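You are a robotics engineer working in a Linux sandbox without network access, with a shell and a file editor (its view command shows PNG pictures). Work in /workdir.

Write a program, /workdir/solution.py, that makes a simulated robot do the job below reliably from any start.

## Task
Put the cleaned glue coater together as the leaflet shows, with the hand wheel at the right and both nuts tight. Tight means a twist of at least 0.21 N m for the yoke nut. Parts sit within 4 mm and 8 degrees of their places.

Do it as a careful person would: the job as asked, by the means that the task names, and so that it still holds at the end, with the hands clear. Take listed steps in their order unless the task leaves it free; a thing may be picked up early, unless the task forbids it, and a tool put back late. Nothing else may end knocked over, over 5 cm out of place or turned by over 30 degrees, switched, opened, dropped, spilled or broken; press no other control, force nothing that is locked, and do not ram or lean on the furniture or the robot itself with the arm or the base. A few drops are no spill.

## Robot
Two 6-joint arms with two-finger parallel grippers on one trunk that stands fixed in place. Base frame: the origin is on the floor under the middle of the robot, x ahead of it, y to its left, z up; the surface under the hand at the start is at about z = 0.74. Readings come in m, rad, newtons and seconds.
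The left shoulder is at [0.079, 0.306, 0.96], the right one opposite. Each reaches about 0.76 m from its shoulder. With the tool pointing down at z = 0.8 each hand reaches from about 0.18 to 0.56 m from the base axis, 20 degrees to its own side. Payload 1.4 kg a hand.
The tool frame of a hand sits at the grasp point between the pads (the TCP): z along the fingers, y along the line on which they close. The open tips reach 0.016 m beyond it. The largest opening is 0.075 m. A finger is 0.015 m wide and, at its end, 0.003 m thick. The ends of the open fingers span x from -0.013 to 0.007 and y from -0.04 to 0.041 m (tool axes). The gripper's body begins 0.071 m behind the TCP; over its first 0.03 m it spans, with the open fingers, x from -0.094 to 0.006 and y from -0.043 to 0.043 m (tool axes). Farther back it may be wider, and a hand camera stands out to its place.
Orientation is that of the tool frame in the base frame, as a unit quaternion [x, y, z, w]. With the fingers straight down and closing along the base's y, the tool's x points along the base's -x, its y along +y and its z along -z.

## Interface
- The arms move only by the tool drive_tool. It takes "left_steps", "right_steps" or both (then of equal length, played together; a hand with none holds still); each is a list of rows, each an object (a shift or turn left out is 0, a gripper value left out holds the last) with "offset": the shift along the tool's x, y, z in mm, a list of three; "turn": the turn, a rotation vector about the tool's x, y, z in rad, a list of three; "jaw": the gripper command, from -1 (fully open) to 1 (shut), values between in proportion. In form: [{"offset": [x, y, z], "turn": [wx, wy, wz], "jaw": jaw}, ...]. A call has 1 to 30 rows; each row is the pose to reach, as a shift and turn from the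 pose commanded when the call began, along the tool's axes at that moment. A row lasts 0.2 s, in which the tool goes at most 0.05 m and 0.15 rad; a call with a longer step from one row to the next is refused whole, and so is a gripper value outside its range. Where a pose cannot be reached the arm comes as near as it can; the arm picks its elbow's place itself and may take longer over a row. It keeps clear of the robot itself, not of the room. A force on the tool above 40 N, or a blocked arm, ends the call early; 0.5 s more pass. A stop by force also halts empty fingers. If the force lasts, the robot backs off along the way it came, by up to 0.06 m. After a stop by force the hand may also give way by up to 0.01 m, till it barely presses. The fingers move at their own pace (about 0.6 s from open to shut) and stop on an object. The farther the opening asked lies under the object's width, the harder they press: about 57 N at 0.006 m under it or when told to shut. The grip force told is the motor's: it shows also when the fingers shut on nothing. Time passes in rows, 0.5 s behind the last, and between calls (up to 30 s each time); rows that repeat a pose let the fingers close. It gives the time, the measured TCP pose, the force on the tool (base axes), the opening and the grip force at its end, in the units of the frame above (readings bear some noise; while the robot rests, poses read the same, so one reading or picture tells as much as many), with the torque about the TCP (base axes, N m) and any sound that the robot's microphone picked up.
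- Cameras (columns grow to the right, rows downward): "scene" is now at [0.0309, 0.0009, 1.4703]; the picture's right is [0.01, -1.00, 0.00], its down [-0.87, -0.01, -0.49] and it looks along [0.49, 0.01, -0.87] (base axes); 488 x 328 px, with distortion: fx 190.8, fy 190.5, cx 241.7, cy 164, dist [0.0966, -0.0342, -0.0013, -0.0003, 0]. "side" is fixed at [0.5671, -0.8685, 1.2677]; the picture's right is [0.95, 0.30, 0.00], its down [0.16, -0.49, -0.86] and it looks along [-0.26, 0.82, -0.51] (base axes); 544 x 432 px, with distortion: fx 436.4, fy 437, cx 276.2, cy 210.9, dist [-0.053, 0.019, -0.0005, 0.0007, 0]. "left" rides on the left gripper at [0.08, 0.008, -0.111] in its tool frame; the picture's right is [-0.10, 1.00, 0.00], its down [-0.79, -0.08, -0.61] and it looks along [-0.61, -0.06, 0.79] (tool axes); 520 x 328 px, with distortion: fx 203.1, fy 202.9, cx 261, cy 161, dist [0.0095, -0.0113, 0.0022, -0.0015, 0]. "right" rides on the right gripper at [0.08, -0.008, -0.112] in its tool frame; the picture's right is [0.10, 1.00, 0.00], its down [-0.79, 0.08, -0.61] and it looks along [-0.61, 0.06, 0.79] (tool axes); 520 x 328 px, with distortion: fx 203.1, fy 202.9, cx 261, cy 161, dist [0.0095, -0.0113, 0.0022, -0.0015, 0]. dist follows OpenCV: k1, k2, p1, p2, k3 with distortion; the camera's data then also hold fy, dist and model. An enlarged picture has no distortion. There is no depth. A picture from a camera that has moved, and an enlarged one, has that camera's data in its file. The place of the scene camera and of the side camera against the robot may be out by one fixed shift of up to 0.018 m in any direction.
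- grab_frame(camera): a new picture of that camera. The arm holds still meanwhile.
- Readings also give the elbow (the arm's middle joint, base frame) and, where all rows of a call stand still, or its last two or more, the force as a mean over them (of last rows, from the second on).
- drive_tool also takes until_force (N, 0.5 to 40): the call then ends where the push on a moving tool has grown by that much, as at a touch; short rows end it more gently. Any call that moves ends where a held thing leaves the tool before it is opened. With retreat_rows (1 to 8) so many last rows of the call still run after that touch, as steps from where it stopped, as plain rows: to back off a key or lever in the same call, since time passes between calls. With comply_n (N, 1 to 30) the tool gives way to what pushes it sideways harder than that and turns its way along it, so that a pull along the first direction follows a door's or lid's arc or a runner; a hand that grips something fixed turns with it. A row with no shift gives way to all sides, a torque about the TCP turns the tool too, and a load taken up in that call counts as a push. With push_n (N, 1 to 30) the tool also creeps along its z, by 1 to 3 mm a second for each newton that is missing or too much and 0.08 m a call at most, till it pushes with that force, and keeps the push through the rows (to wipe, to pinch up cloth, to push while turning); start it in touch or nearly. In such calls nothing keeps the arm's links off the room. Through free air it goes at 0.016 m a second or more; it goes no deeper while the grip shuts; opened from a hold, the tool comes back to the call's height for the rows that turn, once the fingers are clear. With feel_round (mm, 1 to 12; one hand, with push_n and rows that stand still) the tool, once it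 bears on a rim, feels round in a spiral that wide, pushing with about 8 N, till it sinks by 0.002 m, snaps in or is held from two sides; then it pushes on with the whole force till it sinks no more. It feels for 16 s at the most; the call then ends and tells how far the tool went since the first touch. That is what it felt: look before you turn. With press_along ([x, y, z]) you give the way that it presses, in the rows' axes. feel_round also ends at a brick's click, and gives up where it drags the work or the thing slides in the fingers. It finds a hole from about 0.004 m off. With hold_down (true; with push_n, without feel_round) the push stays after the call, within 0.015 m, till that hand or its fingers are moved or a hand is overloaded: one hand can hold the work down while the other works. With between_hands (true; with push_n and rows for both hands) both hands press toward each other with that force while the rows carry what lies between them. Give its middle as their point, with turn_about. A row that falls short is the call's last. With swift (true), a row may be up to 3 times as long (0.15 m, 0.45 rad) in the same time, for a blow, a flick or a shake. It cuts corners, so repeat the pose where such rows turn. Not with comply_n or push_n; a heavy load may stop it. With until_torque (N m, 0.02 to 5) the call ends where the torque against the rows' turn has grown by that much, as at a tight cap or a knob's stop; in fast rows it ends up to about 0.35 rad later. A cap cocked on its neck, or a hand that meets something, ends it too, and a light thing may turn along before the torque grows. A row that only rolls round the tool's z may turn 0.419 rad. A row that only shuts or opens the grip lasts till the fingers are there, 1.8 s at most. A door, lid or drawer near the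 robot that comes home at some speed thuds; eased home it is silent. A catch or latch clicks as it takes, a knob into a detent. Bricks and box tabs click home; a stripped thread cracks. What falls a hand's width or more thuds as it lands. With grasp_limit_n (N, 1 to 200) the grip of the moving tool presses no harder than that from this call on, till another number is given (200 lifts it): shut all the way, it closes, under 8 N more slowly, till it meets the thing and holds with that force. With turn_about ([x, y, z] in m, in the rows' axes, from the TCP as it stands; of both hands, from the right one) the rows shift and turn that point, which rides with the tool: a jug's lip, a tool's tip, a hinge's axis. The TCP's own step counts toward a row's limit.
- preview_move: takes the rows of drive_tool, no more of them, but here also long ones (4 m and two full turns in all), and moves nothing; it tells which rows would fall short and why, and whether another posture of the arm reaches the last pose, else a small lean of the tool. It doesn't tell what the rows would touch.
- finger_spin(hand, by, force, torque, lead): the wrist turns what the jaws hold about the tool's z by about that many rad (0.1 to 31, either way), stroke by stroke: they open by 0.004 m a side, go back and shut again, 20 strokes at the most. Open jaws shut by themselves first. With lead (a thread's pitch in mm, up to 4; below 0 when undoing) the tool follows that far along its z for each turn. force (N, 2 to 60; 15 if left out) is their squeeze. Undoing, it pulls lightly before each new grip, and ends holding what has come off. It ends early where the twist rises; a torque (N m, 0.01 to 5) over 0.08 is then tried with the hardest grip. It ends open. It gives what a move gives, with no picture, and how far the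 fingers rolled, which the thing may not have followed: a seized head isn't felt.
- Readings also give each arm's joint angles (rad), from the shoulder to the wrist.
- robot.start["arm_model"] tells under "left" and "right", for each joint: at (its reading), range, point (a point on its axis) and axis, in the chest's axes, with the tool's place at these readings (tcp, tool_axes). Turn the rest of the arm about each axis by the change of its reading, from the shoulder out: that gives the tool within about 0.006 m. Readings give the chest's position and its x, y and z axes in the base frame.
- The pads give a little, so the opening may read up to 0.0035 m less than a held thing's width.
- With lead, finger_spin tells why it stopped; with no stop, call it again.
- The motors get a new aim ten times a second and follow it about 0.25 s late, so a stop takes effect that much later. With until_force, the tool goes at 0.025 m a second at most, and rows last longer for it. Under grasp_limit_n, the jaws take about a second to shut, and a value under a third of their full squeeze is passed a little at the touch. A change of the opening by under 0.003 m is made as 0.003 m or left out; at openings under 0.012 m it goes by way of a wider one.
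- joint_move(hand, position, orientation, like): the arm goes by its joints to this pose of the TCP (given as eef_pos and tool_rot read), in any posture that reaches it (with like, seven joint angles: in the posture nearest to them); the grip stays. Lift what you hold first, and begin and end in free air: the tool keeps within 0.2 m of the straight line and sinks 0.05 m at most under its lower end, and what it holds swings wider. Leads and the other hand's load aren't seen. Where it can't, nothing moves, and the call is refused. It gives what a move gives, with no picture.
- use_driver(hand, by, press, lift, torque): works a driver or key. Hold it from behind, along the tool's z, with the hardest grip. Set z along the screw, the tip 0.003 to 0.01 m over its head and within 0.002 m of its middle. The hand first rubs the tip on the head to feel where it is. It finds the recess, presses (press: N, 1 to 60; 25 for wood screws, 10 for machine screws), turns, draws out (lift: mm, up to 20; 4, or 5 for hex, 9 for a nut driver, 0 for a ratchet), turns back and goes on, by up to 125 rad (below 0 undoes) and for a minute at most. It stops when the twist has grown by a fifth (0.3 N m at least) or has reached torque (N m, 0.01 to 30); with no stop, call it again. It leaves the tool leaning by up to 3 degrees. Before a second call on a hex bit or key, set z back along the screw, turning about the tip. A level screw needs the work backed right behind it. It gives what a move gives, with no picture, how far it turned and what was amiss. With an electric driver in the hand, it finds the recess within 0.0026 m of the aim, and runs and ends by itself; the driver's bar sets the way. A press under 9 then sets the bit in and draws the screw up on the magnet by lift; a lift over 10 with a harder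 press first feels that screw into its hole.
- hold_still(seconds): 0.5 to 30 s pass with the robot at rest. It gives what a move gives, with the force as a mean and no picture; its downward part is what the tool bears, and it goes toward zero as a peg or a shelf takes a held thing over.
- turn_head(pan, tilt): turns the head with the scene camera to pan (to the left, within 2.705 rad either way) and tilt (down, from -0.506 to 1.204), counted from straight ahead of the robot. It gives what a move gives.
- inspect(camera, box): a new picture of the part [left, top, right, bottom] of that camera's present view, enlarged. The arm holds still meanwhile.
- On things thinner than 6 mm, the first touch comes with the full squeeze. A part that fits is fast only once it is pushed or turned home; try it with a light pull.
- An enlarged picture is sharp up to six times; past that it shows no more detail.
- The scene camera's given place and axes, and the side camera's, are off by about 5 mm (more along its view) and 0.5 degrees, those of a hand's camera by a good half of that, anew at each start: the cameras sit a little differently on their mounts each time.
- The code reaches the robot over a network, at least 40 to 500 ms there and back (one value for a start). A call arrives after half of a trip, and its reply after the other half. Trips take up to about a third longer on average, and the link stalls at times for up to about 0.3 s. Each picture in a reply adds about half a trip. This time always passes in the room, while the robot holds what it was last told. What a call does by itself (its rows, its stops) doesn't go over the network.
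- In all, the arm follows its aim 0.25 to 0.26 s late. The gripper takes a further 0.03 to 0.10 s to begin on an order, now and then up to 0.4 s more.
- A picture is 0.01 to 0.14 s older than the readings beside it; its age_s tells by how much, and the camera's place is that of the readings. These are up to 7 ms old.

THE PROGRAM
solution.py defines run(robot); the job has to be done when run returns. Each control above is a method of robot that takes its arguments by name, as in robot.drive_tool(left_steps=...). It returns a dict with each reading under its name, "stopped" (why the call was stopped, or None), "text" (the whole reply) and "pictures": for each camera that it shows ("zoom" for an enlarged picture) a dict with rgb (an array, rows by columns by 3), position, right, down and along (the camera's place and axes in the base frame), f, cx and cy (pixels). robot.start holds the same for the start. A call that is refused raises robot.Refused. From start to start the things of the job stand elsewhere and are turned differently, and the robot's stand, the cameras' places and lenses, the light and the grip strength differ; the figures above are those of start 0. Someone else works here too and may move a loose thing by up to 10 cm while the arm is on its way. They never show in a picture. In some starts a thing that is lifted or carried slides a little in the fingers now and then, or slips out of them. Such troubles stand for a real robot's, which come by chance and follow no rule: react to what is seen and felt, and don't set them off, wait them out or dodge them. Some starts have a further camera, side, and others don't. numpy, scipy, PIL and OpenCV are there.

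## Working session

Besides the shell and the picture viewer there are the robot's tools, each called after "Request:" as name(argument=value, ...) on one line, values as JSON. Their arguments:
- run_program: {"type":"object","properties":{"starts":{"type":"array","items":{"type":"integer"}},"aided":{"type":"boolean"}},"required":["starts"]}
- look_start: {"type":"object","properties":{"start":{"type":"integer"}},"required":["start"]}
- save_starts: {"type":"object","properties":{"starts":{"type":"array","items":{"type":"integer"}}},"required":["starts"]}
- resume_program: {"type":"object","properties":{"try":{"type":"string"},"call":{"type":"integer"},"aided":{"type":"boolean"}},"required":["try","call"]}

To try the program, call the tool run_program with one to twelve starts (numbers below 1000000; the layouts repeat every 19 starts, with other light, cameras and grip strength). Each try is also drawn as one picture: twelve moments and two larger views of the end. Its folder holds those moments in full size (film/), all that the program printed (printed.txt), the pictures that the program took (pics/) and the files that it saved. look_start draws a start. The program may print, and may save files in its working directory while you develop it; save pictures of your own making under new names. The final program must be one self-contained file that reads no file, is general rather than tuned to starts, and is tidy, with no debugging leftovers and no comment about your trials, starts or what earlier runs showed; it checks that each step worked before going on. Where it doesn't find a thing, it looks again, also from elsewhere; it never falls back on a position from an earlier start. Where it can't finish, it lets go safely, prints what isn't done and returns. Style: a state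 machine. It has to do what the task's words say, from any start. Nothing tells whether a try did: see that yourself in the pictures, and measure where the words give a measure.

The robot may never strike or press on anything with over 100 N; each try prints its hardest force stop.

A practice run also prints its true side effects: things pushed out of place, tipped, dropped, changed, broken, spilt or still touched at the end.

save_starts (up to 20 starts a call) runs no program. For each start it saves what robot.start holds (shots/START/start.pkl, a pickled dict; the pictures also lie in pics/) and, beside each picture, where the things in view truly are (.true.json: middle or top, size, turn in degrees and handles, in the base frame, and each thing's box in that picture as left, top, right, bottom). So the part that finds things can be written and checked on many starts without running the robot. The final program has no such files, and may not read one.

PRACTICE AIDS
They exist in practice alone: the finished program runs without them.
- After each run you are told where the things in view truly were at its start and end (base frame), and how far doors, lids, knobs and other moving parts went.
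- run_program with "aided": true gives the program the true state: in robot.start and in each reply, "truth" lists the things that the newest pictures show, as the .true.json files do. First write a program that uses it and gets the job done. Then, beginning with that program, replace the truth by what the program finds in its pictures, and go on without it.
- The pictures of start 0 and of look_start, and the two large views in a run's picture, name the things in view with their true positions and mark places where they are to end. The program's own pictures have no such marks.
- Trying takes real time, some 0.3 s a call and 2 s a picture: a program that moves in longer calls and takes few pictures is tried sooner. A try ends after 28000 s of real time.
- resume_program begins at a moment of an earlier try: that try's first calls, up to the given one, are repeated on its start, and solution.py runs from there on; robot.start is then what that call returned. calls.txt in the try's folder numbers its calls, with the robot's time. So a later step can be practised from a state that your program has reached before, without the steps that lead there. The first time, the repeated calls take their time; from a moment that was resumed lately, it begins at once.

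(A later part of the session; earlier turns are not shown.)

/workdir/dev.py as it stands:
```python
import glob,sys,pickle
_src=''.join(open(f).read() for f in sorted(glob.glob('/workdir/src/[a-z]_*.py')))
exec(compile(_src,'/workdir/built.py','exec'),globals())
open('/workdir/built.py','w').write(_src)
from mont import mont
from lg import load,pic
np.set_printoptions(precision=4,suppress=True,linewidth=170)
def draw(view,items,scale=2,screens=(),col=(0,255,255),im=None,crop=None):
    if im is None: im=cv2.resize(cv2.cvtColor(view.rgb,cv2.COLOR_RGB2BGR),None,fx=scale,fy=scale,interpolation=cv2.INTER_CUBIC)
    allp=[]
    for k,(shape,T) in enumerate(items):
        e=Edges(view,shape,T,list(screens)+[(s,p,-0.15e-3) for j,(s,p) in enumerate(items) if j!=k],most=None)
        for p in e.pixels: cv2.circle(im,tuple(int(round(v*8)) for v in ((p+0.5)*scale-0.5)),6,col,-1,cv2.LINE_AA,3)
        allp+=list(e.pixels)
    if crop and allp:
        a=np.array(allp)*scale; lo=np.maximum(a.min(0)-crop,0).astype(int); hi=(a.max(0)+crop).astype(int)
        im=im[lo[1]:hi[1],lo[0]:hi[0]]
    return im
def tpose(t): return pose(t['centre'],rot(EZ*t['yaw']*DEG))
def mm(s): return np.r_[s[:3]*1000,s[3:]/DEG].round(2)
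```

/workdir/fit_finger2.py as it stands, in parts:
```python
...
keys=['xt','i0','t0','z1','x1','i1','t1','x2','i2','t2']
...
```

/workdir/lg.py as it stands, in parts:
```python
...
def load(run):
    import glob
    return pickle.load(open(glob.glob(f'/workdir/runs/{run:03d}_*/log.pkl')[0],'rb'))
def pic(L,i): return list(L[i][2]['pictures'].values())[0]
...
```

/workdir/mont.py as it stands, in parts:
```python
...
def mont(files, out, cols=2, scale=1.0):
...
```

```bash
cd /workdir && cat src/d_reach.py src/e_plan.py
```

```text
# ---------------------------------------------------------------- the arms' reach

HANDS = ("right", "left")
LIMITS = np.array([(-2.583, 3.019), (-1.536, 2.059), (0.035, 3.054), (-1.536, 1.536), (0.035, 3.107),
                   (-2.059, 2.059)])
UPPER_ARM, FOREARM, CRANK, WRIST = 0.264, np.hypot(0.245, 0.06), np.arctan2(0.06, 0.245), 0.074
TO_WRIST = np.array([-0.044, 0, -0.1663])


class Linkage:
    """An arm's joints and links, with the errors that its camera has revealed."""

    SPREAD = np.r_[[12 * MM] * 3, [1.5 * DEG] * 3, [1.8 * DEG] * 6,
                   np.array([0.06, 0.1, 0.4, 1.2]) * DEG, [1.5 * MM] * 3, [0.35 * DEG] * 3]

    def __init__(self, hand):
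        self.side = 1.0 if hand == "right" else -1.0
        self.shoulder = np.array([0.06, -0.3 * self.side, 0.96])
        self.error = np.zeros(len(self.SPREAD))
        self.sightings = []

    def links(self, q):
        s = self.side
        steps = (pose(self.shoulder, rot(s * q[0] * EZ)), pose(0.02 * EX, rot(q[1] * EY)),
                 pose(UPPER_ARM * EZ, rot((q[2] - np.pi / 2) * EY)), pose((0.245, 0, 0.06), rot(q[3] * EY)),
                 pose(WRIST * EX, rot(s * (np.pi / 2 - q[4]) * EZ)), turn(EX, s * q[5]),
                 turn(EY, np.pi / 2) @ pose(-TO_WRIST))
        return list(itertools.accumulate(steps, np.matmul))

    def read_tool(self, q):
        """The tool pose that the robot reads at these joint angles."""
        return self.links(q)[-1]

    def read_joints(self, T):
        """The joint angles at which the robot reads a tool pose, or a stack of them."""
        R = T[..., :3, :3]
        x, y, z = np.moveaxis(T[..., :3, 3] + R @ TO_WRIST - self.shoulder, -1, 0)
        bearing = np.arctan2(y, x)
        c, s = np.cos(bearing)[..., None], np.sin(bearing)[..., None]
        out, across = c * R[..., 0, :] + s * R[..., 1, :], c * R[..., 1, :] - s * R[..., 0, :]
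        pitch = np.arctan2(-R[..., 2, 2], out[..., 2])
        u, v = np.hypot(x, y) - 0.02 - WRIST * np.cos(pitch), z + WRIST * np.sin(pitch)
        bend = (u * u + v * v - UPPER_ARM ** 2 - FOREARM ** 2) / (2 * UPPER_ARM * FOREARM)
        bend = np.where(bend < 1, np.arccos(np.clip(bend, -1, 1)), 1 - bend)
        lift = np.arctan2(u, v) - np.arctan2(FOREARM * np.sin(bend), UPPER_ARM + FOREARM * np.cos(bend))
        return np.stack([self.side * bearing, lift, bend + CRANK, pitch - lift - bend - CRANK + np.pi / 2,
                         np.pi / 2 - self.side * np.arcsin(np.clip(across[..., 2], -1, 1)),
                         self.side * np.arctan2(across[..., 0], across[..., 1])], -1)

    @staticmethod
    def _slip(q, error):
        """How far the links stand from their readings: offsets, and sag under their weight."""
        fore = q[..., 1] + q[..., 2] - np.pi / 2
        hand = fore + q[..., 3]
        wrist = (1.1 + 0.5 * np.sin(q[..., 4])) * np.cos(hand)
        elbow = 5.3 * np.cos(fore - CRANK) + wrist
        loads = np.stack([0 * hand, 8.6 * np.sin(q[..., 1]) + elbow - 7.5, elbow - 5.8, wrist - 0.6,
                          0.5 * np.sin(hand) * np.cos(q[..., 4]), 0 * hand], -1)
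        return error[6:12] + loads * np.r_[0, error[12:16], 0]

    def _ends(self, error):
        return shifted(about(self.shoulder, rot(error[3:6])), error[:3]), nudged(np.eye(4), error[16:])

    def tool(self, q, error=None):
        """Where the tool truly is at these joint readings."""
        error = self.error if error is None else error
        base, tip = self._ends(error)
        return base @ self.read_tool(q + self._slip(q, error)) @ tip

    def joints(self, T):
        """The joint readings that truly bring the tool to a pose, or to a stack of them."""
        base, tip = self._ends(self.error)
        q = self.read_joints(inv(base) @ T @ inv(tip))
        return q - self._slip(q - self.error[6:12], self.error)

    @staticmethod
    def slack(q):
        """How far joint angles stay from the limits and from a straight elbow (rad)."""
        room = np.minimum(q - LIMITS[:, 0], LIMITS[:, 1] - q).min(-1)
        return np.minimum(room, (q[..., 2] - CRANK - 0.12) / 2)

    def jacobian(self, q, point):
        """Motion of a point on the tool, and the tool's turn, for each joint's turn."""
        links, s = self.links(q), self.side
        axes = [T[:3, :3] @ a for T, a in zip(links, (s * EZ, EY, EY, EY, -s * EZ, s * EX))]
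        return np.array([np.r_[np.cross(a, point - T[:3, 3]), a] for a, T in zip(axes, links)]).T

    def balls(self, q):
        """Centres of balls of 45 mm radius that cover the forearm and wrist, for a stack of angles."""
        fore = q[:, 1] + q[:, 2] - np.pi / 2
        hand = fore + q[:, 3]
        elbow = np.c_[0.02 + UPPER_ARM * np.sin(q[:, 1]), UPPER_ARM * np.cos(q[:, 1])]
        along = FOREARM * np.c_[np.cos(fore - CRANK), -np.sin(fore - CRANK)]
        wrist = elbow + along + WRIST * np.c_[np.cos(hand), -np.sin(hand)]
        flat = np.stack([elbow + k * along for k in (0, 0.25, 0.5, 0.75, 1)]
                        + [wrist, wrist + 0.06 * np.c_[np.sin(hand), np.cos(hand)]], 1)
        bearing = self.side * q[:, :1]
        local = np.stack([flat[..., 0] * np.cos(bearing), flat[..., 0] * np.sin(bearing), flat[..., 1]], -1)
        return self.shoulder + self.error[:3] + local

    def sensitivity(self, q):
        """How the tool's true pose changes with each error, in units of its spread."""
        here = self.tool(q)
        return np.array([step_between(here, self.tool(q, self.error + step)) / 0.01
                         for step in np.diag(self.SPREAD) * 0.01]).T

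    def learn(self, q, T, spread):
        """Takes in that the tool was seen at T, with this covariance, at these readings."""
        spread = spread + np.diag(np.r_[[0.5 * MM] * 3, [0.1 * DEG] * 3] ** 2)
        self.sightings.append([q, T, np.linalg.inv(spread), self.sensitivity(q)])
        for _ in range(4):
            information, pull = np.eye(len(self.error)), -self.error / self.SPREAD
            for joints, seen, firmness, slopes in self.sightings:
                miss = step_between(self.tool(joints), seen)
                trust = firmness / (1 + miss @ firmness @ miss / 30)
                information += slopes.T @ trust @ slopes
                pull += slopes.T @ trust @ miss
            self.error = self.error + np.linalg.solve(information, pull) * self.SPREAD


# ---------------------------------------------------------------- the bench

TABLE_Z = 0.74
MAT_HEIGHT = 9 * MM


class Thing:
    """A part on the bench, in a hand or in its seat."""

    def __init__(self, kind, T):
        self.kind, self.T = kind, T
        self.seat = None

    @property
    def cloud(self):
        return apply(self.T, self.kind.cloud)

    @property
    def place(self):
        return self.T[:3, 3]


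class Seat:
    """A part's place in the frame and the way down into it (heights above the seat, mm).

    The part starts down at clear, meets its guides at mouth, and is let go at one of drops.
    """

    def __init__(self, kind, at, clear, mouth, drops):
        self.kind, self.at = kind, pose(np.array(at) * MM)
        self.clear, self.mouth, self.drops = clear * MM, mouth * MM, np.array(drops) * MM
        self.thing = None


def leaflet_steps():
    """The seats in the order of the leaflet; those of one step are in one list."""
    def pair(kind, z, clear, mouth, drops, y=0):
        return [Seat(kind, (POST_X * s, y * s, z), clear, mouth, drops) for s in SIDES]

    return [[Seat(TROUGH, (0, 0, 23), 120, 4, (1, 6))],
            pair(LOWER, 33.7, 128, 95.8, (50, 65, 78, 88)),
            [Seat(STEEL, (0, 0, 41.7), 124, 5, (1, 6, 12))],
            pair(MIDDLE, 62.7, 112, 79.8, (20, 35, 50, 65)),
            [Seat(RUBBER, (0, 0, 83.7), 82, 5, (1, 6, 12))],
            pair(UPPER, 96.2, 70, 37.8, (3, 12, 22, 30)),
            pair(SLEEVE, 109.6, 40, 9, (1, 4)),
            [Seat(YOKE, (0, 0, 125.5), 42, 26.5, (2, 10))],
            pair(NUT, 137.5, 34, 18.5, (12,), STUD_Y),
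            [Seat(FEED, (0, SOCKET_Y, 36.5), 45, 14, (1, 5, 9))]]


class Bench:
    """What is known of the table and the things on it."""

    def __init__(self, frame):
        self.frame = frame
        self.things = [frame]
        self.mats = []
        self.fixtures = np.zeros((0, 3))
        self.front = 0.0

    def ground(self, points, swell=0.0):
        """Height of the table or mat under points."""
        height = np.full(np.shape(points)[:-1], TABLE_Z)
        for T, half in self.mats:
            local = (points[..., :2] - T[:2, 3]) @ T[:2, :2]
            height[np.all(np.abs(local) < half + swell, axis=-1)] = TABLE_Z + MAT_HEIGHT
        return height

    def cloud(self, without=()):
        return np.vstack([self.fixtures] + [t.cloud for t in self.things if t not in without])

    def clearance(self, linkage, tools, gaps, cloud):
        """How far gripper and arm stay from the cloud, and the gripper from the ground."""
        corners = gripper_corners(tools, gaps)
        above = (corners[..., 2] - self.ground(corners, 3 * MM)).min(1)
        low, high = corners.min((0, 1)) - Field.FAR, corners.max((0, 1)) + Field.FAR
        apart = gripper_clearance(tools, gaps, cloud[np.all((cloud > low) & (cloud < high), axis=1)])
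        balls = linkage.balls(linkage.joints(tools))
        above = np.minimum(above, balls[..., 2].min(1) - TABLE_Z - 0.06)
        close = balls[..., 2] < cloud[:, 2].max(initial=0) + 0.07
        if close.any():
            room = np.full(close.shape, np.inf)
            room[close] = cKDTree(cloud[::5], balanced_tree=False).query(balls[close], distance_upper_bound=0.08)[0]
            apart = np.minimum(apart, room.min(1) - 0.05)
        return apart, above


# ---------------------------------------------------------------- choosing grips

STAND_OFF = 55 * MM
LIFT = 30 * MM
LET_GO = 9 * MM
LEG_COST = 1.6


def ease(slack):
    """Worth of a posture with so much slack in its tightest joint."""
    return np.where(slack > 0.04, -4 * np.maximum(0.28 - slack, 0), -np.inf)


def roominess(apart, above):
    """Worth of so much room to other things and to the ground."""
    worth = -np.maximum(9 * MM - apart, 0) / (6 * MM) - np.maximum(4.5 * MM - above, 0) / (4 * MM)
    return np.where((apart > 2 * MM) & (above > 2.4 * MM), worth, -np.inf)


class Station:
    """A pose of a part, and what each grip of each arm is worth there.

    scores (arm, look-alike pose, grip) start from the reach alone and fall as
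    they are checked against the things around.
    """

    def __init__(self, bench, linkages, kind, T, cloud):
        self.bench, self.linkages, self.kind, self.T, self.cloud = bench, linkages, kind, T, cloud
        self.grips = kind.grips
        self.poses = T @ kind.alike
        self.scores = np.full((len(linkages), len(kind.alike), len(self.grips.G)), -np.inf, np.float32)
        self.checked = np.zeros(self.scores.shape, bool)
        alike, grip = np.nonzero(self._off_the_ground())
        tools = self.poses[alike] @ self.grips.G[grip]
        for arm, linkage in enumerate(linkages):
            slack, live = np.full(len(tools), np.inf), np.arange(len(tools))
            for move in self.moves():
                slack[live] = np.minimum(slack[live], linkage.slack(linkage.joints(move(tools[live]))))
                live = live[slack[live] > 0]
            self.scores[arm, alike, grip] = ease(slack)

    def moves(self):
        return (lambda T: T, lambda T: backed(T, STAND_OFF), lambda T: shifted(T, LIFT * EZ))

    def _off_the_ground(self):
        up = np.einsum("sj,njk->snk", self.poses[:, 2], self.grips.G)
        fingers = (up[..., :3] @ (FINGER_CORNERS * (1, 0, 1)).T
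                   - np.abs(up[..., 1:2]) * (FINGER_CORNERS[:, 1] + self.grips.opening[:, None] / 2))
        lowest = up[..., 3] + np.minimum(fingers.min(2), (up[..., :3] @ PALM_CORNERS.T).min(2))
        return lowest > self.bench.ground(self.T[None, :3, 3], -40 * MM)[0] + 2 * MM

    def best(self):
        return self.scores.max(1)

    def tool(self, arm, grip):
        alike = self.scores[arm, :, grip].argmax()
        return self.poses[alike] @ self.grips.G[grip]

    def check(self, arm, grips):
        """Checks each grip's best look-alike pose; tells whether the first was checked before."""
        alike = self.scores[arm][:, grips].argmax(0)
        fresh = ~self.checked[arm, alike, grips] & np.isfinite(self.scores[arm, alike, grips])
        alike, chosen = alike[fresh], grips[fresh]
        if len(chosen):
            self.scores[arm, alike, chosen] += self.room(arm, self.poses[alike] @ self.grips.G[chosen], chosen)
            self.checked[arm, alike, chosen] = True
        return not fresh[0]

    def _along(self, arm, ways, gaps):
        """Worth of the least room over several poses of each candidate."""
        worth = np.zeros(len(gaps))
        for tools in ways:
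            live = np.isfinite(worth)
            if live.any():
                room = self.bench.clearance(self.linkages[arm], tools[live], gaps[live], self.cloud)
                worth[live] = np.minimum(worth[live], roominess(*room))
        return worth

    def room(self, arm, tools, grips):
        ways = [tools, backed(tools, 20 * MM), backed(tools, STAND_OFF), shifted(tools, LIFT * EZ)]
        return self._along(arm, ways, self.grips.opening[grips])


class SeatStation(Station):
    """A seat in the frame; the part may be let go some way above it."""

    def __init__(self, bench, linkages, seat, cloud):
        self.seat = seat
        self.drop = {}
        super().__init__(bench, linkages, seat.kind, bench.frame.T @ seat.at, cloud)

    def moves(self):
        seat = self.seat
        return (lambda T: shifted(T, seat.clear * EZ), lambda T: shifted(T, seat.drops[-1] * EZ),
                lambda T: backed(shifted(T, seat.drops[-1] * EZ), STAND_OFF))

    def _off_the_ground(self):
        return np.ones(self.scores.shape[1:], bool)

    def room(self, arm, tools, grips):
        seat, width = self.seat, self.grips.width[grips]
        heights = np.arange(seat.drops[-1], seat.clear + 10 * MM, 15 * MM)
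        way_down = self._along(arm, [shifted(tools, h * EZ) for h in heights], width)
        worth = np.full((len(seat.drops), len(tools)), -np.inf)
        live = np.isfinite(way_down)
        for k, drop in reversed(list(enumerate(seat.drops))):
            low = shifted(tools[live], drop * EZ)
            room = self._along(arm, [backed(low, b) for b in (0, 20 * MM, STAND_OFF)], width[live] + LET_GO)
            room[self.linkages[arm].slack(self.linkages[arm].joints(low)) < 0.04] = -np.inf
            worth[k, live] = np.minimum(room, way_down[live]) - 0.5 * (k / len(seat.drops)) ** 2
            live &= np.isfinite(worth[k])
        for tool, k in zip(tools, worth.argmax(0)):
            self.drop[tool.round(5).tobytes()] = seat.drops[k]
        return worth.max(0)

    def drop_for(self, tool):
        return self.drop[tool.round(5).tobytes()]


class Leg:
    """One carry: an arm takes a part at one station and leaves it at the next."""

    def __init__(self, arm, grip, start, goal):
        self.arm, self.grip, self.start, self.goal = arm, grip, start, goal
        self.take, self.leave = start.tool(arm, grip), goal.tool(arm, grip)
        self.width, self.opening = start.grips.width[grip], start.grips.opening[grip]


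def chain(start, goals, rests, count, floor=-np.inf):
    """The best way from start to one of the goals in so many legs, and its worth."""
    worth = start.grips.worth.astype(np.float32)
    layers = [[start]] + [rests] * (count - 1) + [goals]
    tables = {id(layer): np.array([s.best().ravel() for s in layer]) for layer in layers}
    each = np.tile(worth, len(start.linkages))
    for _ in range(400):
        values, holds = [np.zeros(1, np.float32)], []
        for before, after in zip(layers, layers[1:]):
            live = np.isfinite(values[-1])
            holds.append((values[-1][live, None] + tables[id(before)][live]).max(0, initial=-np.inf) + each)
            values.append((holds[-1] + tables[id(after)]).max(1) - LEG_COST)
        at, total = int(values[-1].argmax()), float(values[-1].max())
        if not total > floor:
            break
        legs, sound = [], True
        for k in reversed(range(count)):
            options = holds[k] + tables[id(layers[k + 1])][at]
            choice = int(options.argmax())
            arm, grip = divmod(choice, len(worth))
            came = int((values[k] + tables[id(layers[k])][:, choice]).argmax())
            rivals = options.reshape(-1, len(worth))[arm]
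            batch = np.argsort(-rivals, kind="stable")[:min(60, np.isfinite(rivals).sum())]
            ends = ((layers[k], came), (layers[k + 1], at))
            legs.insert(0, Leg(arm, grip, *(layer[i] for layer, i in ends)))
            for layer, i in ends:
                sound &= layer[i].check(arm, batch)
                tables[id(layer)][i] = layer[i].best().ravel()
            at = came
        if sound:
            return legs, total
    return None, -np.inf


def free_spots(bench, thing, count=7):
    """Level, open places where a part can be set down and gripped anew."""
    x, y = np.meshgrid(np.arange(bench.front + 0.04, 0.56, 0.02), np.arange(-0.45, 0.5, 0.02))
    spots = np.c_[x.ravel(), y.ravel(), 0 * x.ravel()]
    size = min(thing.kind.shape.radius, 0.06)
    height = bench.ground(spots, size + 10 * MM)
    level = height == bench.ground(spots, -size - 10 * MM)
    spots[:, 2] = height
    others = bench.cloud([thing])
    room = cKDTree(others[::4, :2]).query(spots[:, :2])[0] - size
    merit = np.where(level & (room > 0.025), np.minimum(room, 0.08), -np.inf)
    merit -= 0.15 * np.hypot(spots[:, 0] - 0.36, spots[:, 1] - bench.frame.place[1])
    chosen = []
    while len(chosen) < count and np.isfinite(merit.max()):
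        chosen.append(spots[merit.argmax()])
        merit[np.linalg.norm(spots - chosen[-1], axis=1) < 0.09] = -np.inf
    return chosen


def rest_poses(bench, thing):
    """Poses in which a part can lie at the free spots."""
    kind, cloud = thing.kind, cKDTree(bench.cloud([thing])[::3])
    poses = []
    for rest in kind.rests:
        turned = []
        for spin in turns(EZ, 18):
            if all(angle_between(kind.nearest(spin @ rest, T), T) > 6 * DEG for T in turned):
                turned.append(spin @ rest)
        for T, spot in itertools.product(turned, free_spots(bench, thing)):
            T = shifted(T, spot - kind.lowest(T) * EZ)
            points = apply(T, kind.cloud[::8])
            if (np.all(bench.ground(points, 6 * MM) <= spot[2]) and points[:, 0].min() > bench.front - 0.02
                    and cloud.query(points)[0].min() > 15 * MM):
                poses.append(T)
    return poses


def plan(bench, linkages, thing, seats):
    """The legs that bring a part into one of the seats, or None."""
    cloud = bench.cloud([thing])
    start = Station(bench, linkages, thing.kind, thing.T, cloud)
    goals = [SeatStation(bench, linkages, seat, cloud) for seat in seats]
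    legs, worth = chain(start, goals, [], 1)
    rests = None
    for count in (2, 3):
        if worth < -count * LEG_COST - 1.0:
            if rests is None:
                rests = [Station(bench, linkages, thing.kind, T, cloud) for T in rest_poses(bench, thing)]
            if rests:
                other, other_worth = chain(start, goals, rests, count, worth)
                if other:
                    legs, worth = other, other_worth
    return legs, worth
```

```bash
cd /workdir && cat layouts.py ex/head.py lg.py mont.py; ls ex runs shots/0 shots/0/pics; cat solution.py | tail -80
```

```text
from dev import *
import json,time
KINDS={'coater frame':FRAME,'glue trough':TROUGH,'feed table':FEED,'steel roller':STEEL,'rubber roller':RUBBER,'yoke':YOKE,'lower bearing':LOWER,'middle bearing':MIDDLE,'upper bearing':UPPER,'spring sleeve':SLEEVE,'yoke nut':NUT}
def truth(s):
    th={}
    for f in glob.glob(f'shots/{s}/pics/*.true.json'):
        for t in json.load(open(f))['things']: th[(t['name'],tuple(t['centre']))]=t
    return list(th.values())
def tp(t):
    k=KINDS[t['name']]; T=tpose(t); c=(k.shape.low+k.shape.high)/2
    return k,T@pose(-c)
def bench_of(s):
    tr=truth(s); b=Bench(Thing(*tp([t for t in tr if t['name']=='coater frame'][0])))
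    for t in tr:
        k,T=tp(t)
        if k is FRAME: continue
        if t['tilt']>40 and 'roller' not in t['name']:
            R=k.rests[{FEED:2 if t['tilt']<60 else 3,NUT:2,SLEEVE:1,LOWER:2,MIDDLE:1,UPPER:1}[k]]; T=T@R
        b.things.append(Thing(k,T))
        if k in (STEEL,RUBBER): b.fixtures=np.vstack([b.fixtures,apply(T,STANDS)])
        if k is STEEL: b.front=T[0,3]-0.15; M=T
    b.mats=[(pose(M[:3,3]+(0.015,0.0,0),rot(EZ*(yaw_of(M)+np.pi/2))),np.array([0.175,0.17])),(pose(M[:3,3]+(0.015,-0.59,0)),np.array([0.175,0.17]))]
    for t in b.things[1:]:
        low=t.kind.lowest(t.T); g=b.ground(t.place[None])[0]
        if t.kind not in (STEEL,RUBBER,YOKE): t.T=shifted(t.T,(g-low)*EZ)
    return b
def describe(leg):
    z=leg.take[:3,2]; z2=leg.leave[:3,2]
    return f"{'RL'[leg.arm]}{leg.width*1000:.0f}/{np.degrees(np.arccos(-z[2])):.0f}>{np.degrees(np.arccos(-z2[2])):.0f}"
def evaluate(b):
    L=[Linkage(h) for h in HANDS]; out=[]
    for step in leaflet_steps():
        for n in range(len(step)):
            seats=[s for s in step if not s.thing]; k=step[0].kind
            t=[t for t in b.things if t.kind is k and not t.seat][0]
            t0=time.time(); legs,w=plan(b,L,t,seats)
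            seat=legs[-1].goal.seat if legs else seats[0]
            out.append(f"{k.name[:3]} "+(' '.join(map(describe,legs))+f" {w+LEG_COST*len(legs):.1f}" if legs else 'NONE')+(f" t{time.time()-t0:.0f}" if time.time()-t0>5 else ''))
            seat.thing=t; t.seat=seat; t.T=b.frame.T@seat.at
    return out
if __name__=='__main__':
    for s in map(int,sys.argv[2:]):
        b=bench_of(s); b.frame.T[0,3]=min(b.frame.T[0,3],float(sys.argv[1])); t0=time.time()
        print(s,b.frame.place[:2].round(2),round(yaw_of(b.frame.T)/DEG),'|'.join(evaluate(b)),round(time.time()-t0),flush=True)
import numpy as np
from scipy.spatial.transform import Rotation as Rot
SIDE={'right':1.0,'left':-1.0}
LO=np.array([-2.583,-1.536,0.035,-1.536,0.035,-2.059]); HI=np.array([3.019,2.059,3.054,1.536,3.107,2.059])
def rx(a): c,s=np.cos(a),np.sin(a); return np.array([[1,0,0],[0,c,-s],[0,s,c]])
def ry(a): c,s=np.cos(a),np.sin(a); return np.array([[c,0,s],[0,1,0],[-s,0,c]])
def rz(a): c,s=np.cos(a),np.sin(a); return np.array([[c,-s,0],[s,c,0],[0,0,1]])
def pose(R=np.eye(3),p=(0,0,0)):
    T=np.eye(4);T[:3,:3]=R;T[:3,3]=p;return T
def inv(T):
    return pose(T[:3,:3].T,-T[:3,:3].T@T[:3,3])
def fk(h,q):
    s=SIDE[h]
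    T=pose(rz(s*q[0]),(0.06,-0.3*s,0.96))@pose(ry(q[1]),(0.02,0,0))@pose(ry(q[2]-np.pi/2),(0,0,0.264))@pose(ry(q[3]),(0.245,0,0.06))
    T=T@pose(rz(-s*(q[4]-np.pi/2)),(0.074,0,0))@pose(rx(s*q[5]))@pose(ry(np.pi/2),(0.1663,0,-0.044))
    return T
def ik(h,T):
    s=SIDE[h]
    W=T[:3,3]-0.1663*T[:3,2]-0.044*T[:3,0]-np.array([0.06,-0.3*s,0.96])
    a=np.arctan2(W[1],W[0]); M=rz(-a)@T[:3,:3]@ry(-np.pi/2)
    yaw=np.arcsin(np.clip(M[1,0],-1,1)); pitch=np.arctan2(-M[2,0],M[0,0]); roll=np.arctan2(-M[1,2],M[1,1])
    u=np.hypot(W[0],W[1])-0.02-0.074*np.cos(pitch); v=W[2]+0.074*np.sin(pitch)
    l1,l2=0.264,np.hypot(0.245,0.06); d=np.hypot(u,v)
    c=(d*d-l1*l1-l2*l2)/(2*l1*l2)
    if abs(c)>1: return None
    e=np.arccos(c)
    q2=np.arctan2(u,v)-np.arctan2(l2*np.sin(e),l1+l2*np.cos(e))
    q3=e+np.arctan2(0.06,0.245)
    q=np.array([s*a,q2,q3,pitch-q2-q3+np.pi/2,np.pi/2-s*yaw,s*roll])
    return q
def ok(q,m=0.0): return q is not None and np.all(q>LO+m) and np.all(q<HI-m)
def tool(p,yaw=0,tilt=0,roll=0):
    return pose(rz(yaw)@ry(-tilt)@np.diag([-1.,1,-1])@rz(roll),p)
import pickle, time
np.set_printoptions(precision=4,suppress=True,linewidth=170)
class Rec:
    def __init__(s,robot):
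        s.robot=robot; s.log=[]; s.last=robot.start; s.log.append(('start',{},robot.start))
    def call(s,name,**kw):
        r=getattr(s.robot,name)(**kw)
        s.log.append((name,kw,r))
        if 'left_eef_pos' in r: s.last=r
        return r
    def T(s,h): return pose(Rot.from_quat(s.last[h+'_tool_rot']).as_matrix(),s.last[h+'_eef_pos'])
    def q(s,h): return np.array(s.last[h+'_joint angles'])[[0,1,3,4,5,6]]
    def jm(s,h,T):
        q=ik(h,T); assert ok(q),q
        return s.call('joint_move',hand=h,position=[float(v) for v in T[:3,3]],orientation=[float(v) for v in Rot.from_matrix(T[:3,:3]).as_quat()])
    def save(s): pickle.dump(s.log,open('log.pkl','wb'))
def err(A,B):
    return np.r_[(B[:3,3]-A[:3,3])*1000,np.degrees(Rot.from_matrix(B[:3,:3]@A[:3,:3].T).as_rotvec())].round(1)
def project(p,X):
    d=np.asarray(X)-p['position']; z=d@p['along']
    return np.array([p['cx']+p['f']*(d@p['right'])/z,p['cy']+p['f']*(d@p['down'])/z]),z
def zoom(R,cam,p,X,rad):
    uv,z=project(p,X); r=p['f']*rad/z; H,W=p['rgb'].shape[:2]
    b=[uv[0]-r*W/H,uv[1]-r,uv[0]+r*W/H,uv[1]+r]
    b=[int(np.clip(b[0],0,W-8)),int(np.clip(b[1],0,H-8)),int(np.clip(b[2],8,W)),int(np.clip(b[3],8,H))]
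    return R.call('inspect',camera=cam,box=b)
class Cmd:
    def __init__(s,R,h,T):
        s.R=R;s.h=h;R.jm(h,T);s.C=T.copy();s.qc=ik(h,T)
    def rows(s,Ts,jaw=None):
        out=[]
        for T in Ts:
            D=inv(s.C)@T; r={'offset':[float(v) for v in D[:3,3]*1000],'turn':[float(v) for v in Rot.from_matrix(D[:3,:3]).as_rotvec()]}
            if jaw is not None: r['jaw']=jaw
            out.append(r)
        return out
    def goq(s,qs,**kw):
        Ts=[fk(s.h,q) for q in qs]
        r=s.R.call('drive_tool',**{s.h+'_steps':s.rows(Ts)},**kw); s.C=Ts[-1]; s.qc=qs[-1].copy()
        return ik(s.h,s.R.T(s.h))
import pickle,sys,cv2
from mont import mont
def load(run):
    import glob
    return pickle.load(open(glob.glob(f'/workdir/runs/{run:03d}_*/log.pkl')[0],'rb'))
def pic(L,i): return list(L[i][2]['pictures'].values())[0]
def bgr(p): return cv2.cvtColor(p['rgb'],cv2.COLOR_RGB2BGR)
if __name__=='__main__':
    L=load(int(sys.argv[1])); ims=[]
    for i in sys.argv[5:]:
        im=bgr(pic(L,int(i))); cv2.putText(im,i,(3,14),0,0.5,(0,255,255),1); ims.append(im)
    mont(ims,sys.argv[2],int(sys.argv[3]),float(sys.argv[4]))
import sys, cv2, numpy as np
def mont(files, out, cols=2, scale=1.0):
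    ims=[cv2.imread(f) if isinstance(f,str) else f for f in files]
    ims=[cv2.resize(i,None,fx=scale,fy=scale,interpolation=cv2.INTER_CUBIC if scale>1 else cv2.INTER_AREA) for i in ims]
    h=max(i.shape[0] for i in ims); w=max(i.shape[1] for i in ims)
    rows=(len(ims)+cols-1)//cols
    M=np.zeros((rows*h,cols*w,3),np.uint8)
    for k,i in enumerate(ims):
        r,c=divmod(k,cols); M[r*h:r*h+i.shape[0],c*w:c*w+i.shape[1]]=i
    cv2.imwrite(out,M)
if __name__=='__main__':
    mont(sys.argv[4:],sys.argv[1],int(sys.argv[2]),float(sys.argv[3]))
ex:
head.py

runs:
001_start0
003_start0
004_start0
005_start0
006_start0
007_start13
007_start3
007_start8
007_start9
008_start1
008_start9
009_start9
010_start9

shots/0:
pics
start.pkl

shots/0/pics:
000_left.json
000_left.png
000_left.true.json
000_right.json
000_right.png
000_right.true.json
000_scene.json
000_scene.png
000_scene.true.json
000_side.json
000_side.png
000_side.true.json
    s=SIDE[h]
    W=T[:3,3]-0.1663*T[:3,2]-0.044*T[:3,0]-np.array([0.06,-0.3*s,0.96])
    a=np.arctan2(W[1],W[0]); M=rz(-a)@T[:3,:3]@ry(-np.pi/2)
    yaw=np.arcsin(np.clip(M[1,0],-1,1)); pitch=np.arctan2(-M[2,0],M[0,0]); roll=np.arctan2(-M[1,2],M[1,1])
    u=np.hypot(W[0],W[1])-0.02-0.074*np.cos(pitch); v=W[2]+0.074*np.sin(pitch)
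    l1,l2=0.264,np.hypot(0.245,0.06); d=np.hypot(u,v)
    c=(d*d-l1*l1-l2*l2)/(2*l1*l2)
    if abs(c)>1: return None
    e=np.arccos(c)
    q2=np.arctan2(u,v)-np.arctan2(l2*np.sin(e),l1+l2*np.cos(e))
    q3=e+np.arctan2(0.06,0.245)
    q=np.array([s*a,q2,q3,pitch-q2-q3+np.pi/2,np.pi/2-s*yaw,s*roll])
    return q
def ok(q,m=0.0): return q is not None and np.all(q>LO+m) and np.all(q<HI-m)
def tool(p,yaw=0,tilt=0,roll=0):
    return pose(rz(yaw)@ry(-tilt)@np.diag([-1.,1,-1])@rz(roll),p)
import pickle, time
np.set_printoptions(precision=4,suppress=True,linewidth=170)
class Rec:
    def __init__(s,robot):
        s.robot=robot; s.log=[]; s.last=robot.start; s.log.append(('start',{},robot.start))
    def call(s,name,**kw):
        r=getattr(s.robot,name)(**kw)
        s.log.append((name,kw,r))
        if 'left_eef_pos' in r: s.last=r
        return r
    def T(s,h): return pose(Rot.from_quat(s.last[h+'_tool_rot']).as_matrix(),s.last[h+'_eef_pos'])
    def q(s,h): return np.array(s.last[h+'_joint angles'])[[0,1,3,4,5,6]]
    def jm(s,h,T):
        q=ik(h,T); assert ok(q),q
        return s.call('joint_move',hand=h,position=[float(v) for v in T[:3,3]],orientation=[float(v) for v in Rot.from_matrix(T[:3,:3]).as_quat()])
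    def save(s): pickle.dump(s.log,open('log.pkl','wb'))
def err(A,B):
    return np.r_[(B[:3,3]-A[:3,3])*1000,np.degrees(Rot.from_matrix(B[:3,:3]@A[:3,:3].T).as_rotvec())].round(1)
def project(p,X):
    d=np.asarray(X)-p['position']; z=d@p['along']
    return np.array([p['cx']+p['f']*(d@p['right'])/z,p['cy']+p['f']*(d@p['down'])/z]),z
def zoom(R,cam,p,X,rad):
    uv,z=project(p,X); r=p['f']*rad/z; H,W=p['rgb'].shape[:2]
    b=[uv[0]-r*W/H,uv[1]-r,uv[0]+r*W/H,uv[1]+r]
    b=[int(np.clip(b[0],0,W-8)),int(np.clip(b[1],0,H-8)),int(np.clip(b[2],8,W)),int(np.clip(b[3],8,H))]
    return R.call('inspect',camera=cam,box=b)
class Cmd:
    def __init__(s,R,h,T):
        s.R=R;s.h=h;R.jm(h,T);s.C=T.copy();s.qc=ik(h,T)
    def rows(s,Ts,jaw=None):
        out=[]
        for T in Ts:
            D=inv(s.C)@T; r={'offset':[float(v) for v in D[:3,3]*1000],'turn':[float(v) for v in Rot.from_matrix(D[:3,:3]).as_rotvec()]}
            if jaw is not None: r['jaw']=jaw
            out.append(r)
        return out
    def goq(s,qs,**kw):
        Ts=[fk(s.h,q) for q in qs]
        r=s.R.call('drive_tool',**{s.h+'_steps':s.rows(Ts)},**kw); s.C=Ts[-1]; s.qc=qs[-1].copy()
        return ik(s.h,s.R.T(s.h))
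def run(robot):
    R=Rec(robot); h='right'
    fr=[t for t in robot.start['truth'] if t['name']=='coater frame'][0]
    F=pose(rz(np.radians(fr['yaw'])),fr['centre'])@pose(p=(0,0.0175,-0.074))
    s=(F@[0,-0.054,0.026,1])[:3]; yaw=np.radians(fr['yaw'])+np.pi/2
    G=tool(s+[0,0,-0.008],yaw,np.radians(35),0)
    U=G.copy();U[2,3]+=0.06
    V=U.copy();V[0,3]-=0.05;V[2,3]=0.92
    R.jm(h,V); c=Cmd(R,h,U)
    def line(B,n,jaw=None,**kw):
        A=c.C; Ts=[]
        for i in range(n):
            f=(i+1)/n; Ts.append(pose(Rot.from_rotvec(Rot.from_matrix(B[:3,:3]@A[:3,:3].T).as_rotvec()*f).as_matrix()@A[:3,:3],A[:3,3]+(B[:3,3]-A[:3,3])*f))
        r=R.call('drive_tool',right_steps=c.rows(Ts,jaw),**kw); c.C=B.copy()
        print('line',err(B,R.T(h)),r['stopped'],r['right_force'],r['right_moment'],r['right_finger_gap'],r['right_grasp_force'])
        return r['stopped']
    def look():
        r=R.call('grab_frame',camera='scene'); print([ (t['centre'],t['yaw'],t['tilt']) for t in r['truth'] if t['name']=='coater frame'])
    line(G,8); line(G,4,1)
    for d in (-0.02,-0.04,-0.06,-0.08,0,0.02,0.04,0.06,0.08,0.10):
        B=G@pose(p=(0,0,-d))
        if d<0: B=pose(p=(-d*1.5,0,0))@G
        st=line(B,6); look()
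        if st or R.last['right_finger_gap']<0.03: break
```

View /workdir/start0/pics/000_scene.png

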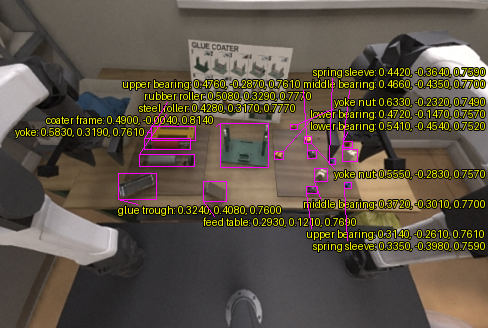

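```bash
cd /workdir && cat calib4.py fit_finger2.py; ls v | head -80; cat runs/006_start0/calls.txt | head -12; python3 -c "
import pickle
s=pickle.load(open('shots/0/start.pkl','rb'))
print(s.keys()); print({k:(v if k!='rgb' else v.shape) for k,v in s['pictures']['right'].items()}); print({k:(v if k!='rgb' else v.shape) for k,v in s['pictures']['scene'].items()})"
```

```text
from dev import *
import kin
from scipy.optimize import least_squares
def locate(v,sh,T,span=0.04,size=None,rots=(0,)):
    o=Outlines(v,v.f/norm(v.eye-T[:3,3])*(size or sh.radius/45))
    c=sorted([o.best([(sh,np.eye(4))],T@turn(EZ,r*DEG),span) for r in rots],key=lambda x:-x[0])[:3]
    fs=[fit([v],[(sh,np.eye(4))],T,prior(0.02,0.1),reach=max(sh.radius/20,2e-3)) for s,T in c]
    return max(fs,key=lambda f:f.score)
import os
if not os.path.exists('cal6b.pkl'):
  L=load(6); t=L[0][2]['truth'][0]; T0=tpose(t)@pose((0,0.0175,-0.074)); D={'right':[],'left':[]}
  for i,e in enumerate(L):
    if len(e)>3 and isinstance(e[3],str):
        v=View(pic(L,i)); f=locate(v,FRAME.shape,T0,0.04,2e-3,(-4,0,4))
        if f.share>0.45: D[e[4]].append((e[5],v.T,inv(v.T)@f.T,L[i-1][2],e[6],f.information))
  pickle.dump((D,T0),open('cal6b.pkl','wb'))
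D,T0=pickle.load(open('cal6b.pkl','rb'))
from calib2 import grav
for h in D:
    d=D[h]
    mounts=[inv(kin.fk(h,q))@C for q,C,*_ in d]
    M=pose(np.mean([m[:3,3] for m in mounts],0),Rotation.from_matrix([m[:3,:3] for m in mounts]).mean().as_matrix())
    qs=np.array([kin.ik(h,C@inv(M)) for q,C,*_ in d]); G=[grav(h,q) for q in qs]
    mv=np.sign(np.diff(qs,axis=0,prepend=qs[:1]))
    def res(x,mode,raw=False):
        out=[];F=T0; Mt=M@nudged(np.eye(4),x[4:10])
        for q,g,m,(_,C,O,r,Tc,_) in zip(qs,G,mv,d):
            dq=x[10:16]+x[16:22]*g*(mode>0)+x[22:28]*m*(mode==2)+x[22:28]*(q-qs.mean(0))*(mode==3)
            O=O.copy(); O[:3,3]*=1+x[28]*(mode==4)
            A=kin.fk(h,q+dq); B=F@inv(O)@inv(Mt)
            A=nudged(pose((0.06,-0.3*kin.SIDE[h],0.92)),x[29:35]*0.3)@pose((-0.06,0.3*kin.SIDE[h],-0.92))@A
            s=step_between(A,B); out.append(np.r_[s[:3]/1e-3,s[3:]/(0.2*DEG)])
        if raw: return np.array(out)*[1,1,1,.2,.2,.2]
        return np.r_[np.ravel(out),x[:3]/0.5e-3,x[3]/(0.4*DEG),x[4:7]/3e-3,x[7:10]/(0.4*DEG),x[10:]/0.05]
    print(h,len(d),'G mean',np.mean(G,0).round(2),'std',np.std(G,0).round(2))
    for mode in range(5):
        r=least_squares(res,np.zeros(35),args=(mode,),x_scale=0.01,loss='soft_l1')
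        print(mode,'rms',np.sqrt((res(r.x,mode,True)**2).mean(0)).round(2),'mount',mm(r.x[4:10]),'scale',r.x[28].round(4))
        print('     dq',(r.x[10:16]/DEG).round(2),'c',(r.x[16:22]/DEG).round(2),(r.x[22:28]/DEG).round(2),mm(r.x[29:35]*.3))
from fit_finger import *
from scipy.optimize import least_squares
L=load(6); d=[]
for i in (18,20,22,24):
    v=View(pic(L,i)); T=kin.fk('right',kin.ik('right',L[i][3])); v.T=inv(T)@v.T; d.append((v,L[i][4]))
D.append(('right',d))
def pair(P,g): 
    lv=[(16,P['xt'],P['xs'],P['i0'],P['t0']),(P['z1'],P['x1'],P['xs1'],P['i1'],P['t1']),(-34,P['x2'],P['xs2'],P['i2'],P['t2'])]
    return Shape([(slab(lv[k:k+2])+(0,g*500,0))*(1,s,1) for k in range(2) for s in (1,-1)],spacing=1.0)
keys=['xt','i0','t0','z1','x1','i1','t1','x2','i2','t2']
def one(v,sh,T,reach):
    e=Edges(v,sh,T,most=None); k=e.outline&(sh.points[e.index,2]>-0.0335)
    off,firm=e.search(v,reach); return e,k,off,firm
P=dict(F0); X=[np.zeros(3) for _ in D]
from scipy.spatial import cKDTree
for it in range(7):
    n=len(keys); H=np.zeros((n+3*len(D),)*2); g=np.zeros(len(H)); res=[]
    for m,(h,d) in enumerate(D):
        for v,gap in d[:3]:
            sh=pair(P,gap); reach=(22,14,8,6,4,4,4)[it]; e,k,off,firm=one(v,sh,pose(X[m]),reach)
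            J=e.slopes(v,np.zeros(3))[:,:3]; A=np.zeros((len(e),len(H))); A[:,n+3*m:n+3*m+3]=J*1e-3
            if it>1:
              for c,key in enumerate(keys):
                a=pair({**P,key:P[key]+0.02},gap); _,i=cKDTree(np.c_[a.points,np.abs(a.tangents)*5e-3]).query(np.c_[sh.points,np.abs(sh.tangents)*5e-3])
                dv=a.points[i]-sh.points; dv-=sh.tangents*np.sum(dv*sh.tangents,1)[:,None]; dv[np.linalg.norm(dv,axis=1)>1e-4]=0
                A[:,c]=np.sum(J*dv[e.index],1)/0.02
            w=k*firm*e.weight/12/(1+(off/(reach/2))**2)**2; H+=A.T@(A*w[:,None]); g+=A.T@(w*off); res+=list(off[k&(firm>0.5)])
    H[:n,:n]+=np.eye(n)*20; g[:n]+=20*np.array([F0[k]-P[k] for k in keys])
    H[n:,n:]+=np.eye(3*len(D))*0.3; g[n:]-=0.3*np.ravel(X)*1000
    s=np.linalg.solve(H,g)
    for c,key in enumerate(keys): P[key]+=s[c]
    X=[x+s[n+3*m:n+3*m+3]*1e-3 for m,x in enumerate(X)]
print({k:round(float(P[k]),2) for k in keys},np.median(np.abs(res)))
for (h,d),x in zip(D,X): print(h,'reported',(d[0][0].T[:3,3]*1000).round(1),'fitted',((d[0][0].T[:3,3]-x)*1000).round(1))
a.png
b.png
c.png
1 1.1 s joint_move
2 2.1 s drive_tool
3 2.2 s inspect
4 3.6 s drive_tool
5 3.7 s inspect
6 5.0 s joint_move
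7 6.3 s drive_tool
8 6.4 s inspect
9 7.8 s drive_tool
10 7.9 s inspect
11 9.7 s joint_move
12 11.0 s drive_tool
dict_keys(['stopped', 'text', 'clock', 'left_eef_pos', 'left_tool_rot', 'left_force', 'left_moment', 'left_finger_gap', 'left_grasp_force', 'left_joint angles', 'left_elbow', 'right_eef_pos', 'right_tool_rot', 'right_force', 'right_moment', 'right_finger_gap', 'right_grasp_force', 'right_joint angles', 'right_elbow', 'chest position', 'chest axes', 'head pan, tilt', 'pictures', 'arm_model'])
{'position': array([ 0.2168, -0.2717,  1.1356]), 'right': array([-0.1003,  0.9949,  0.0092]), 'down': array([0.7872, 0.0737, 0.6123]), 'along': array([ 0.6086,  0.0687, -0.7905]), 'f': 203.1, 'cx': 261.0, 'cy': 161.0, 'fy': 202.9, 'dist': array([ 0.0095, -0.0113,  0.0022, -0.0015,  0.    ]), 'model': 'radial', 'age_s': 0.048, 'rgb': (328, 520, 3)}
{'position': array([3.0900e-02, 9.0000e-04, 1.4703e+00]), 'right': array([ 0.0114, -0.9999,  0.    ]), 'down': array([-0.8693, -0.0099, -0.4942]), 'along': array([ 0.4941,  0.0056, -0.8694]), 'f': 190.8, 'cx': 241.7, 'cy': 164.0, 'fy': 190.5, 'dist': array([ 0.0966, -0.0342, -0.0013, -0.0003,  0.    ]), 'model': 'radial', 'age_s': 0.043, 'rgb': (328, 488, 3)}
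```

```bash
cd /workdir && cat > /tmp/a.py <<'E'
from dev import *
L=load(5)
seen=set()
for i,e in enumerate(L[:40]):
    if e[0]=='inspect':
        p=pic(L,i); print(i,e[1],p['rgb'].shape,round(p['f'],1),p['cx'],p['cy'])
    elif e[0]!='start': print(i,e[0],{k:(np.round(v,2) if k in('position','orientation','pan','tilt') else '') for k,v in e[1].items()})
    if i>22: break
L=load(6)
print(L[2][2]['text'])
E
OMP_NUM_THREADS=1 python3 /tmp/a.py
```

```text
1 joint_move {'hand': '', 'position': array([ 0.2 , -0.55,  1.05]), 'orientation': array([ 0.48,  0.84, -0.12,  0.21])}
2 joint_move {'hand': '', 'position': array([0.2 , 0.55, 1.05]), 'orientation': array([-0.48,  0.84,  0.12,  0.21])}
3 grab_frame {'camera': ''}
4 grab_frame {'camera': ''}
5 {'camera': 'scene', 'box': [203, 118, 285, 173]} (327, 488, 3) 1139.3 230.4 273.4
6 {'camera': 'side', 'box': [296, 137, 428, 241]} (435, 544, 3) 1784.2 -81.0 307.5
7 {'camera': 'scene', 'box': [115, 169, 166, 204]} (327, 488, 3) 1808.0 1176.8 -46.7
8 {'camera': 'side', 'box': [298, 115, 354, 160]} (435, 544, 3) 4199.8 -208.7 924.6
9 {'camera': 'scene', 'box': [188, 178, 234, 209]} (327, 488, 3) 2022.6 566.8 -148.1
10 {'camera': 'side', 'box': [262, 149, 320, 195]} (435, 544, 3) 4085.6 133.2 581.7
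11 {'camera': 'scene', 'box': [124, 133, 210, 191]} (327, 488, 3) 1080.9 656.7 174.9
12 {'camera': 'side', 'box': [302, 105, 408, 189]} (435, 544, 3) 2221.5 -131.3 544.1
13 {'camera': 'scene', 'box': [131, 122, 205, 171]} (327, 488, 3) 1283.6 728.5 280.2
14 {'camera': 'side', 'box': [336, 111, 431, 187]} (435, 544, 3) 2468.6 -338.8 569.5
15 {'camera': 'scene', 'box': [141, 113, 208, 158]} (327, 488, 3) 1395.4 725.7 369.6
16 {'camera': 'side', 'box': [363, 121, 457, 196]} (435, 544, 3) 2483.8 -494.7 517.7
17 {'camera': 'scene', 'box': [334, 140, 349, 150]} (327, 488, 3) 3141.0 -1361.4 468.6
18 {'camera': 'side', 'box': [328, 362, 368, 394]} (435, 544, 3) 5767.9 -685.3 -2009.1
19 {'camera': 'scene', 'box': [306, 170, 327, 183]} (327, 488, 3) 3141.0 -970.3 -40.6
20 {'camera': 'side', 'box': [248, 261, 288, 293]} (435, 544, 3) 5919.3 383.8 -679.8
21 {'camera': 'scene', 'box': [300, 185, 317, 196]} (327, 488, 3) 3141.0 -842.5 -268.5
22 {'camera': 'side', 'box': [231, 250, 261, 274]} (435, 544, 3) 6633.1 732.1 -559.5
23 {'camera': 'scene', 'box': [335, 182, 347, 190]} (327, 488, 3) 3141.0 -1353.7 -192.1
clock: 2.1
left_eef_pos: [0.3036, 0.3912, 0.9711]
left_tool_rot: [-0.004, 1.0, 0.002, -0.008]
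left_force: [0.5, -0.5, -0.3]
left_mean force: [-0.08, -0.01, -0.36]
left_moment: [0.0, 0.0, 0.03]
left_finger_gap: 0.0751
left_grasp_force: 0.1
left_joint angles: [-0.304, 0.126, 0.0, 1.731, 1.299, 1.58, -0.295]
left_elbow: [0.111, 0.3162, 1.2219]
right_eef_pos: [0.3934, -0.344, 0.9276]
right_tool_rot: [-0.215, 0.94, -0.175, 0.2]
right_force: [2.1, 1.1, 0.4]
right_mean force: [2.03, 0.38, 0.04]
right_moment: [0.03, 0.04, -0.02]
right_finger_gap: 0.0751
right_grasp_force: 0.0
right_joint angles: [0.058, 0.003, 0.0, 2.108, 0.56, 1.843, -0.456]
right_elbow: [0.0809, -0.2991, 1.2242]
right joints allow a turn about the tool's z of: [2.618, -1.571]
chest position: [-0.0003, 0.0, 0.9599]
chest axes: [[1.0, 0.0, 0.0], [0.0, 1.0, 0.0], [0.0, 0.0, 1.0]]
head pan, tilt: [0.012, 1.054]
```

```bash
cd /workdir && cat > /tmp/a.py <<'E'
import cv2,numpy as np
from mont import mont
ims=[cv2.imread(f'shots/{s}/pics/000_scene.png')[20:250,60:430] for s in (1,2,5,7,10,12,14,16,17)]
mont(ims,'v/a.png',3,1.15)
E
PYTHONPATH=. python3 /tmp/a.py
```

```text
Traceback (most recent call last):
  File "/tmp/a.py", line 1, in <module>
    import cv2,numpy as np
ModuleNotFoundError: No module named 'cv2'
```

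```bash
cd /workdir && python3 /tmp/a.py 2>&1 | tail -1; echo $PYTHONPATH; PYTHONPATH=$PYTHONPATH:. python3 /tmp/a.py
```

```text
(no output)
```

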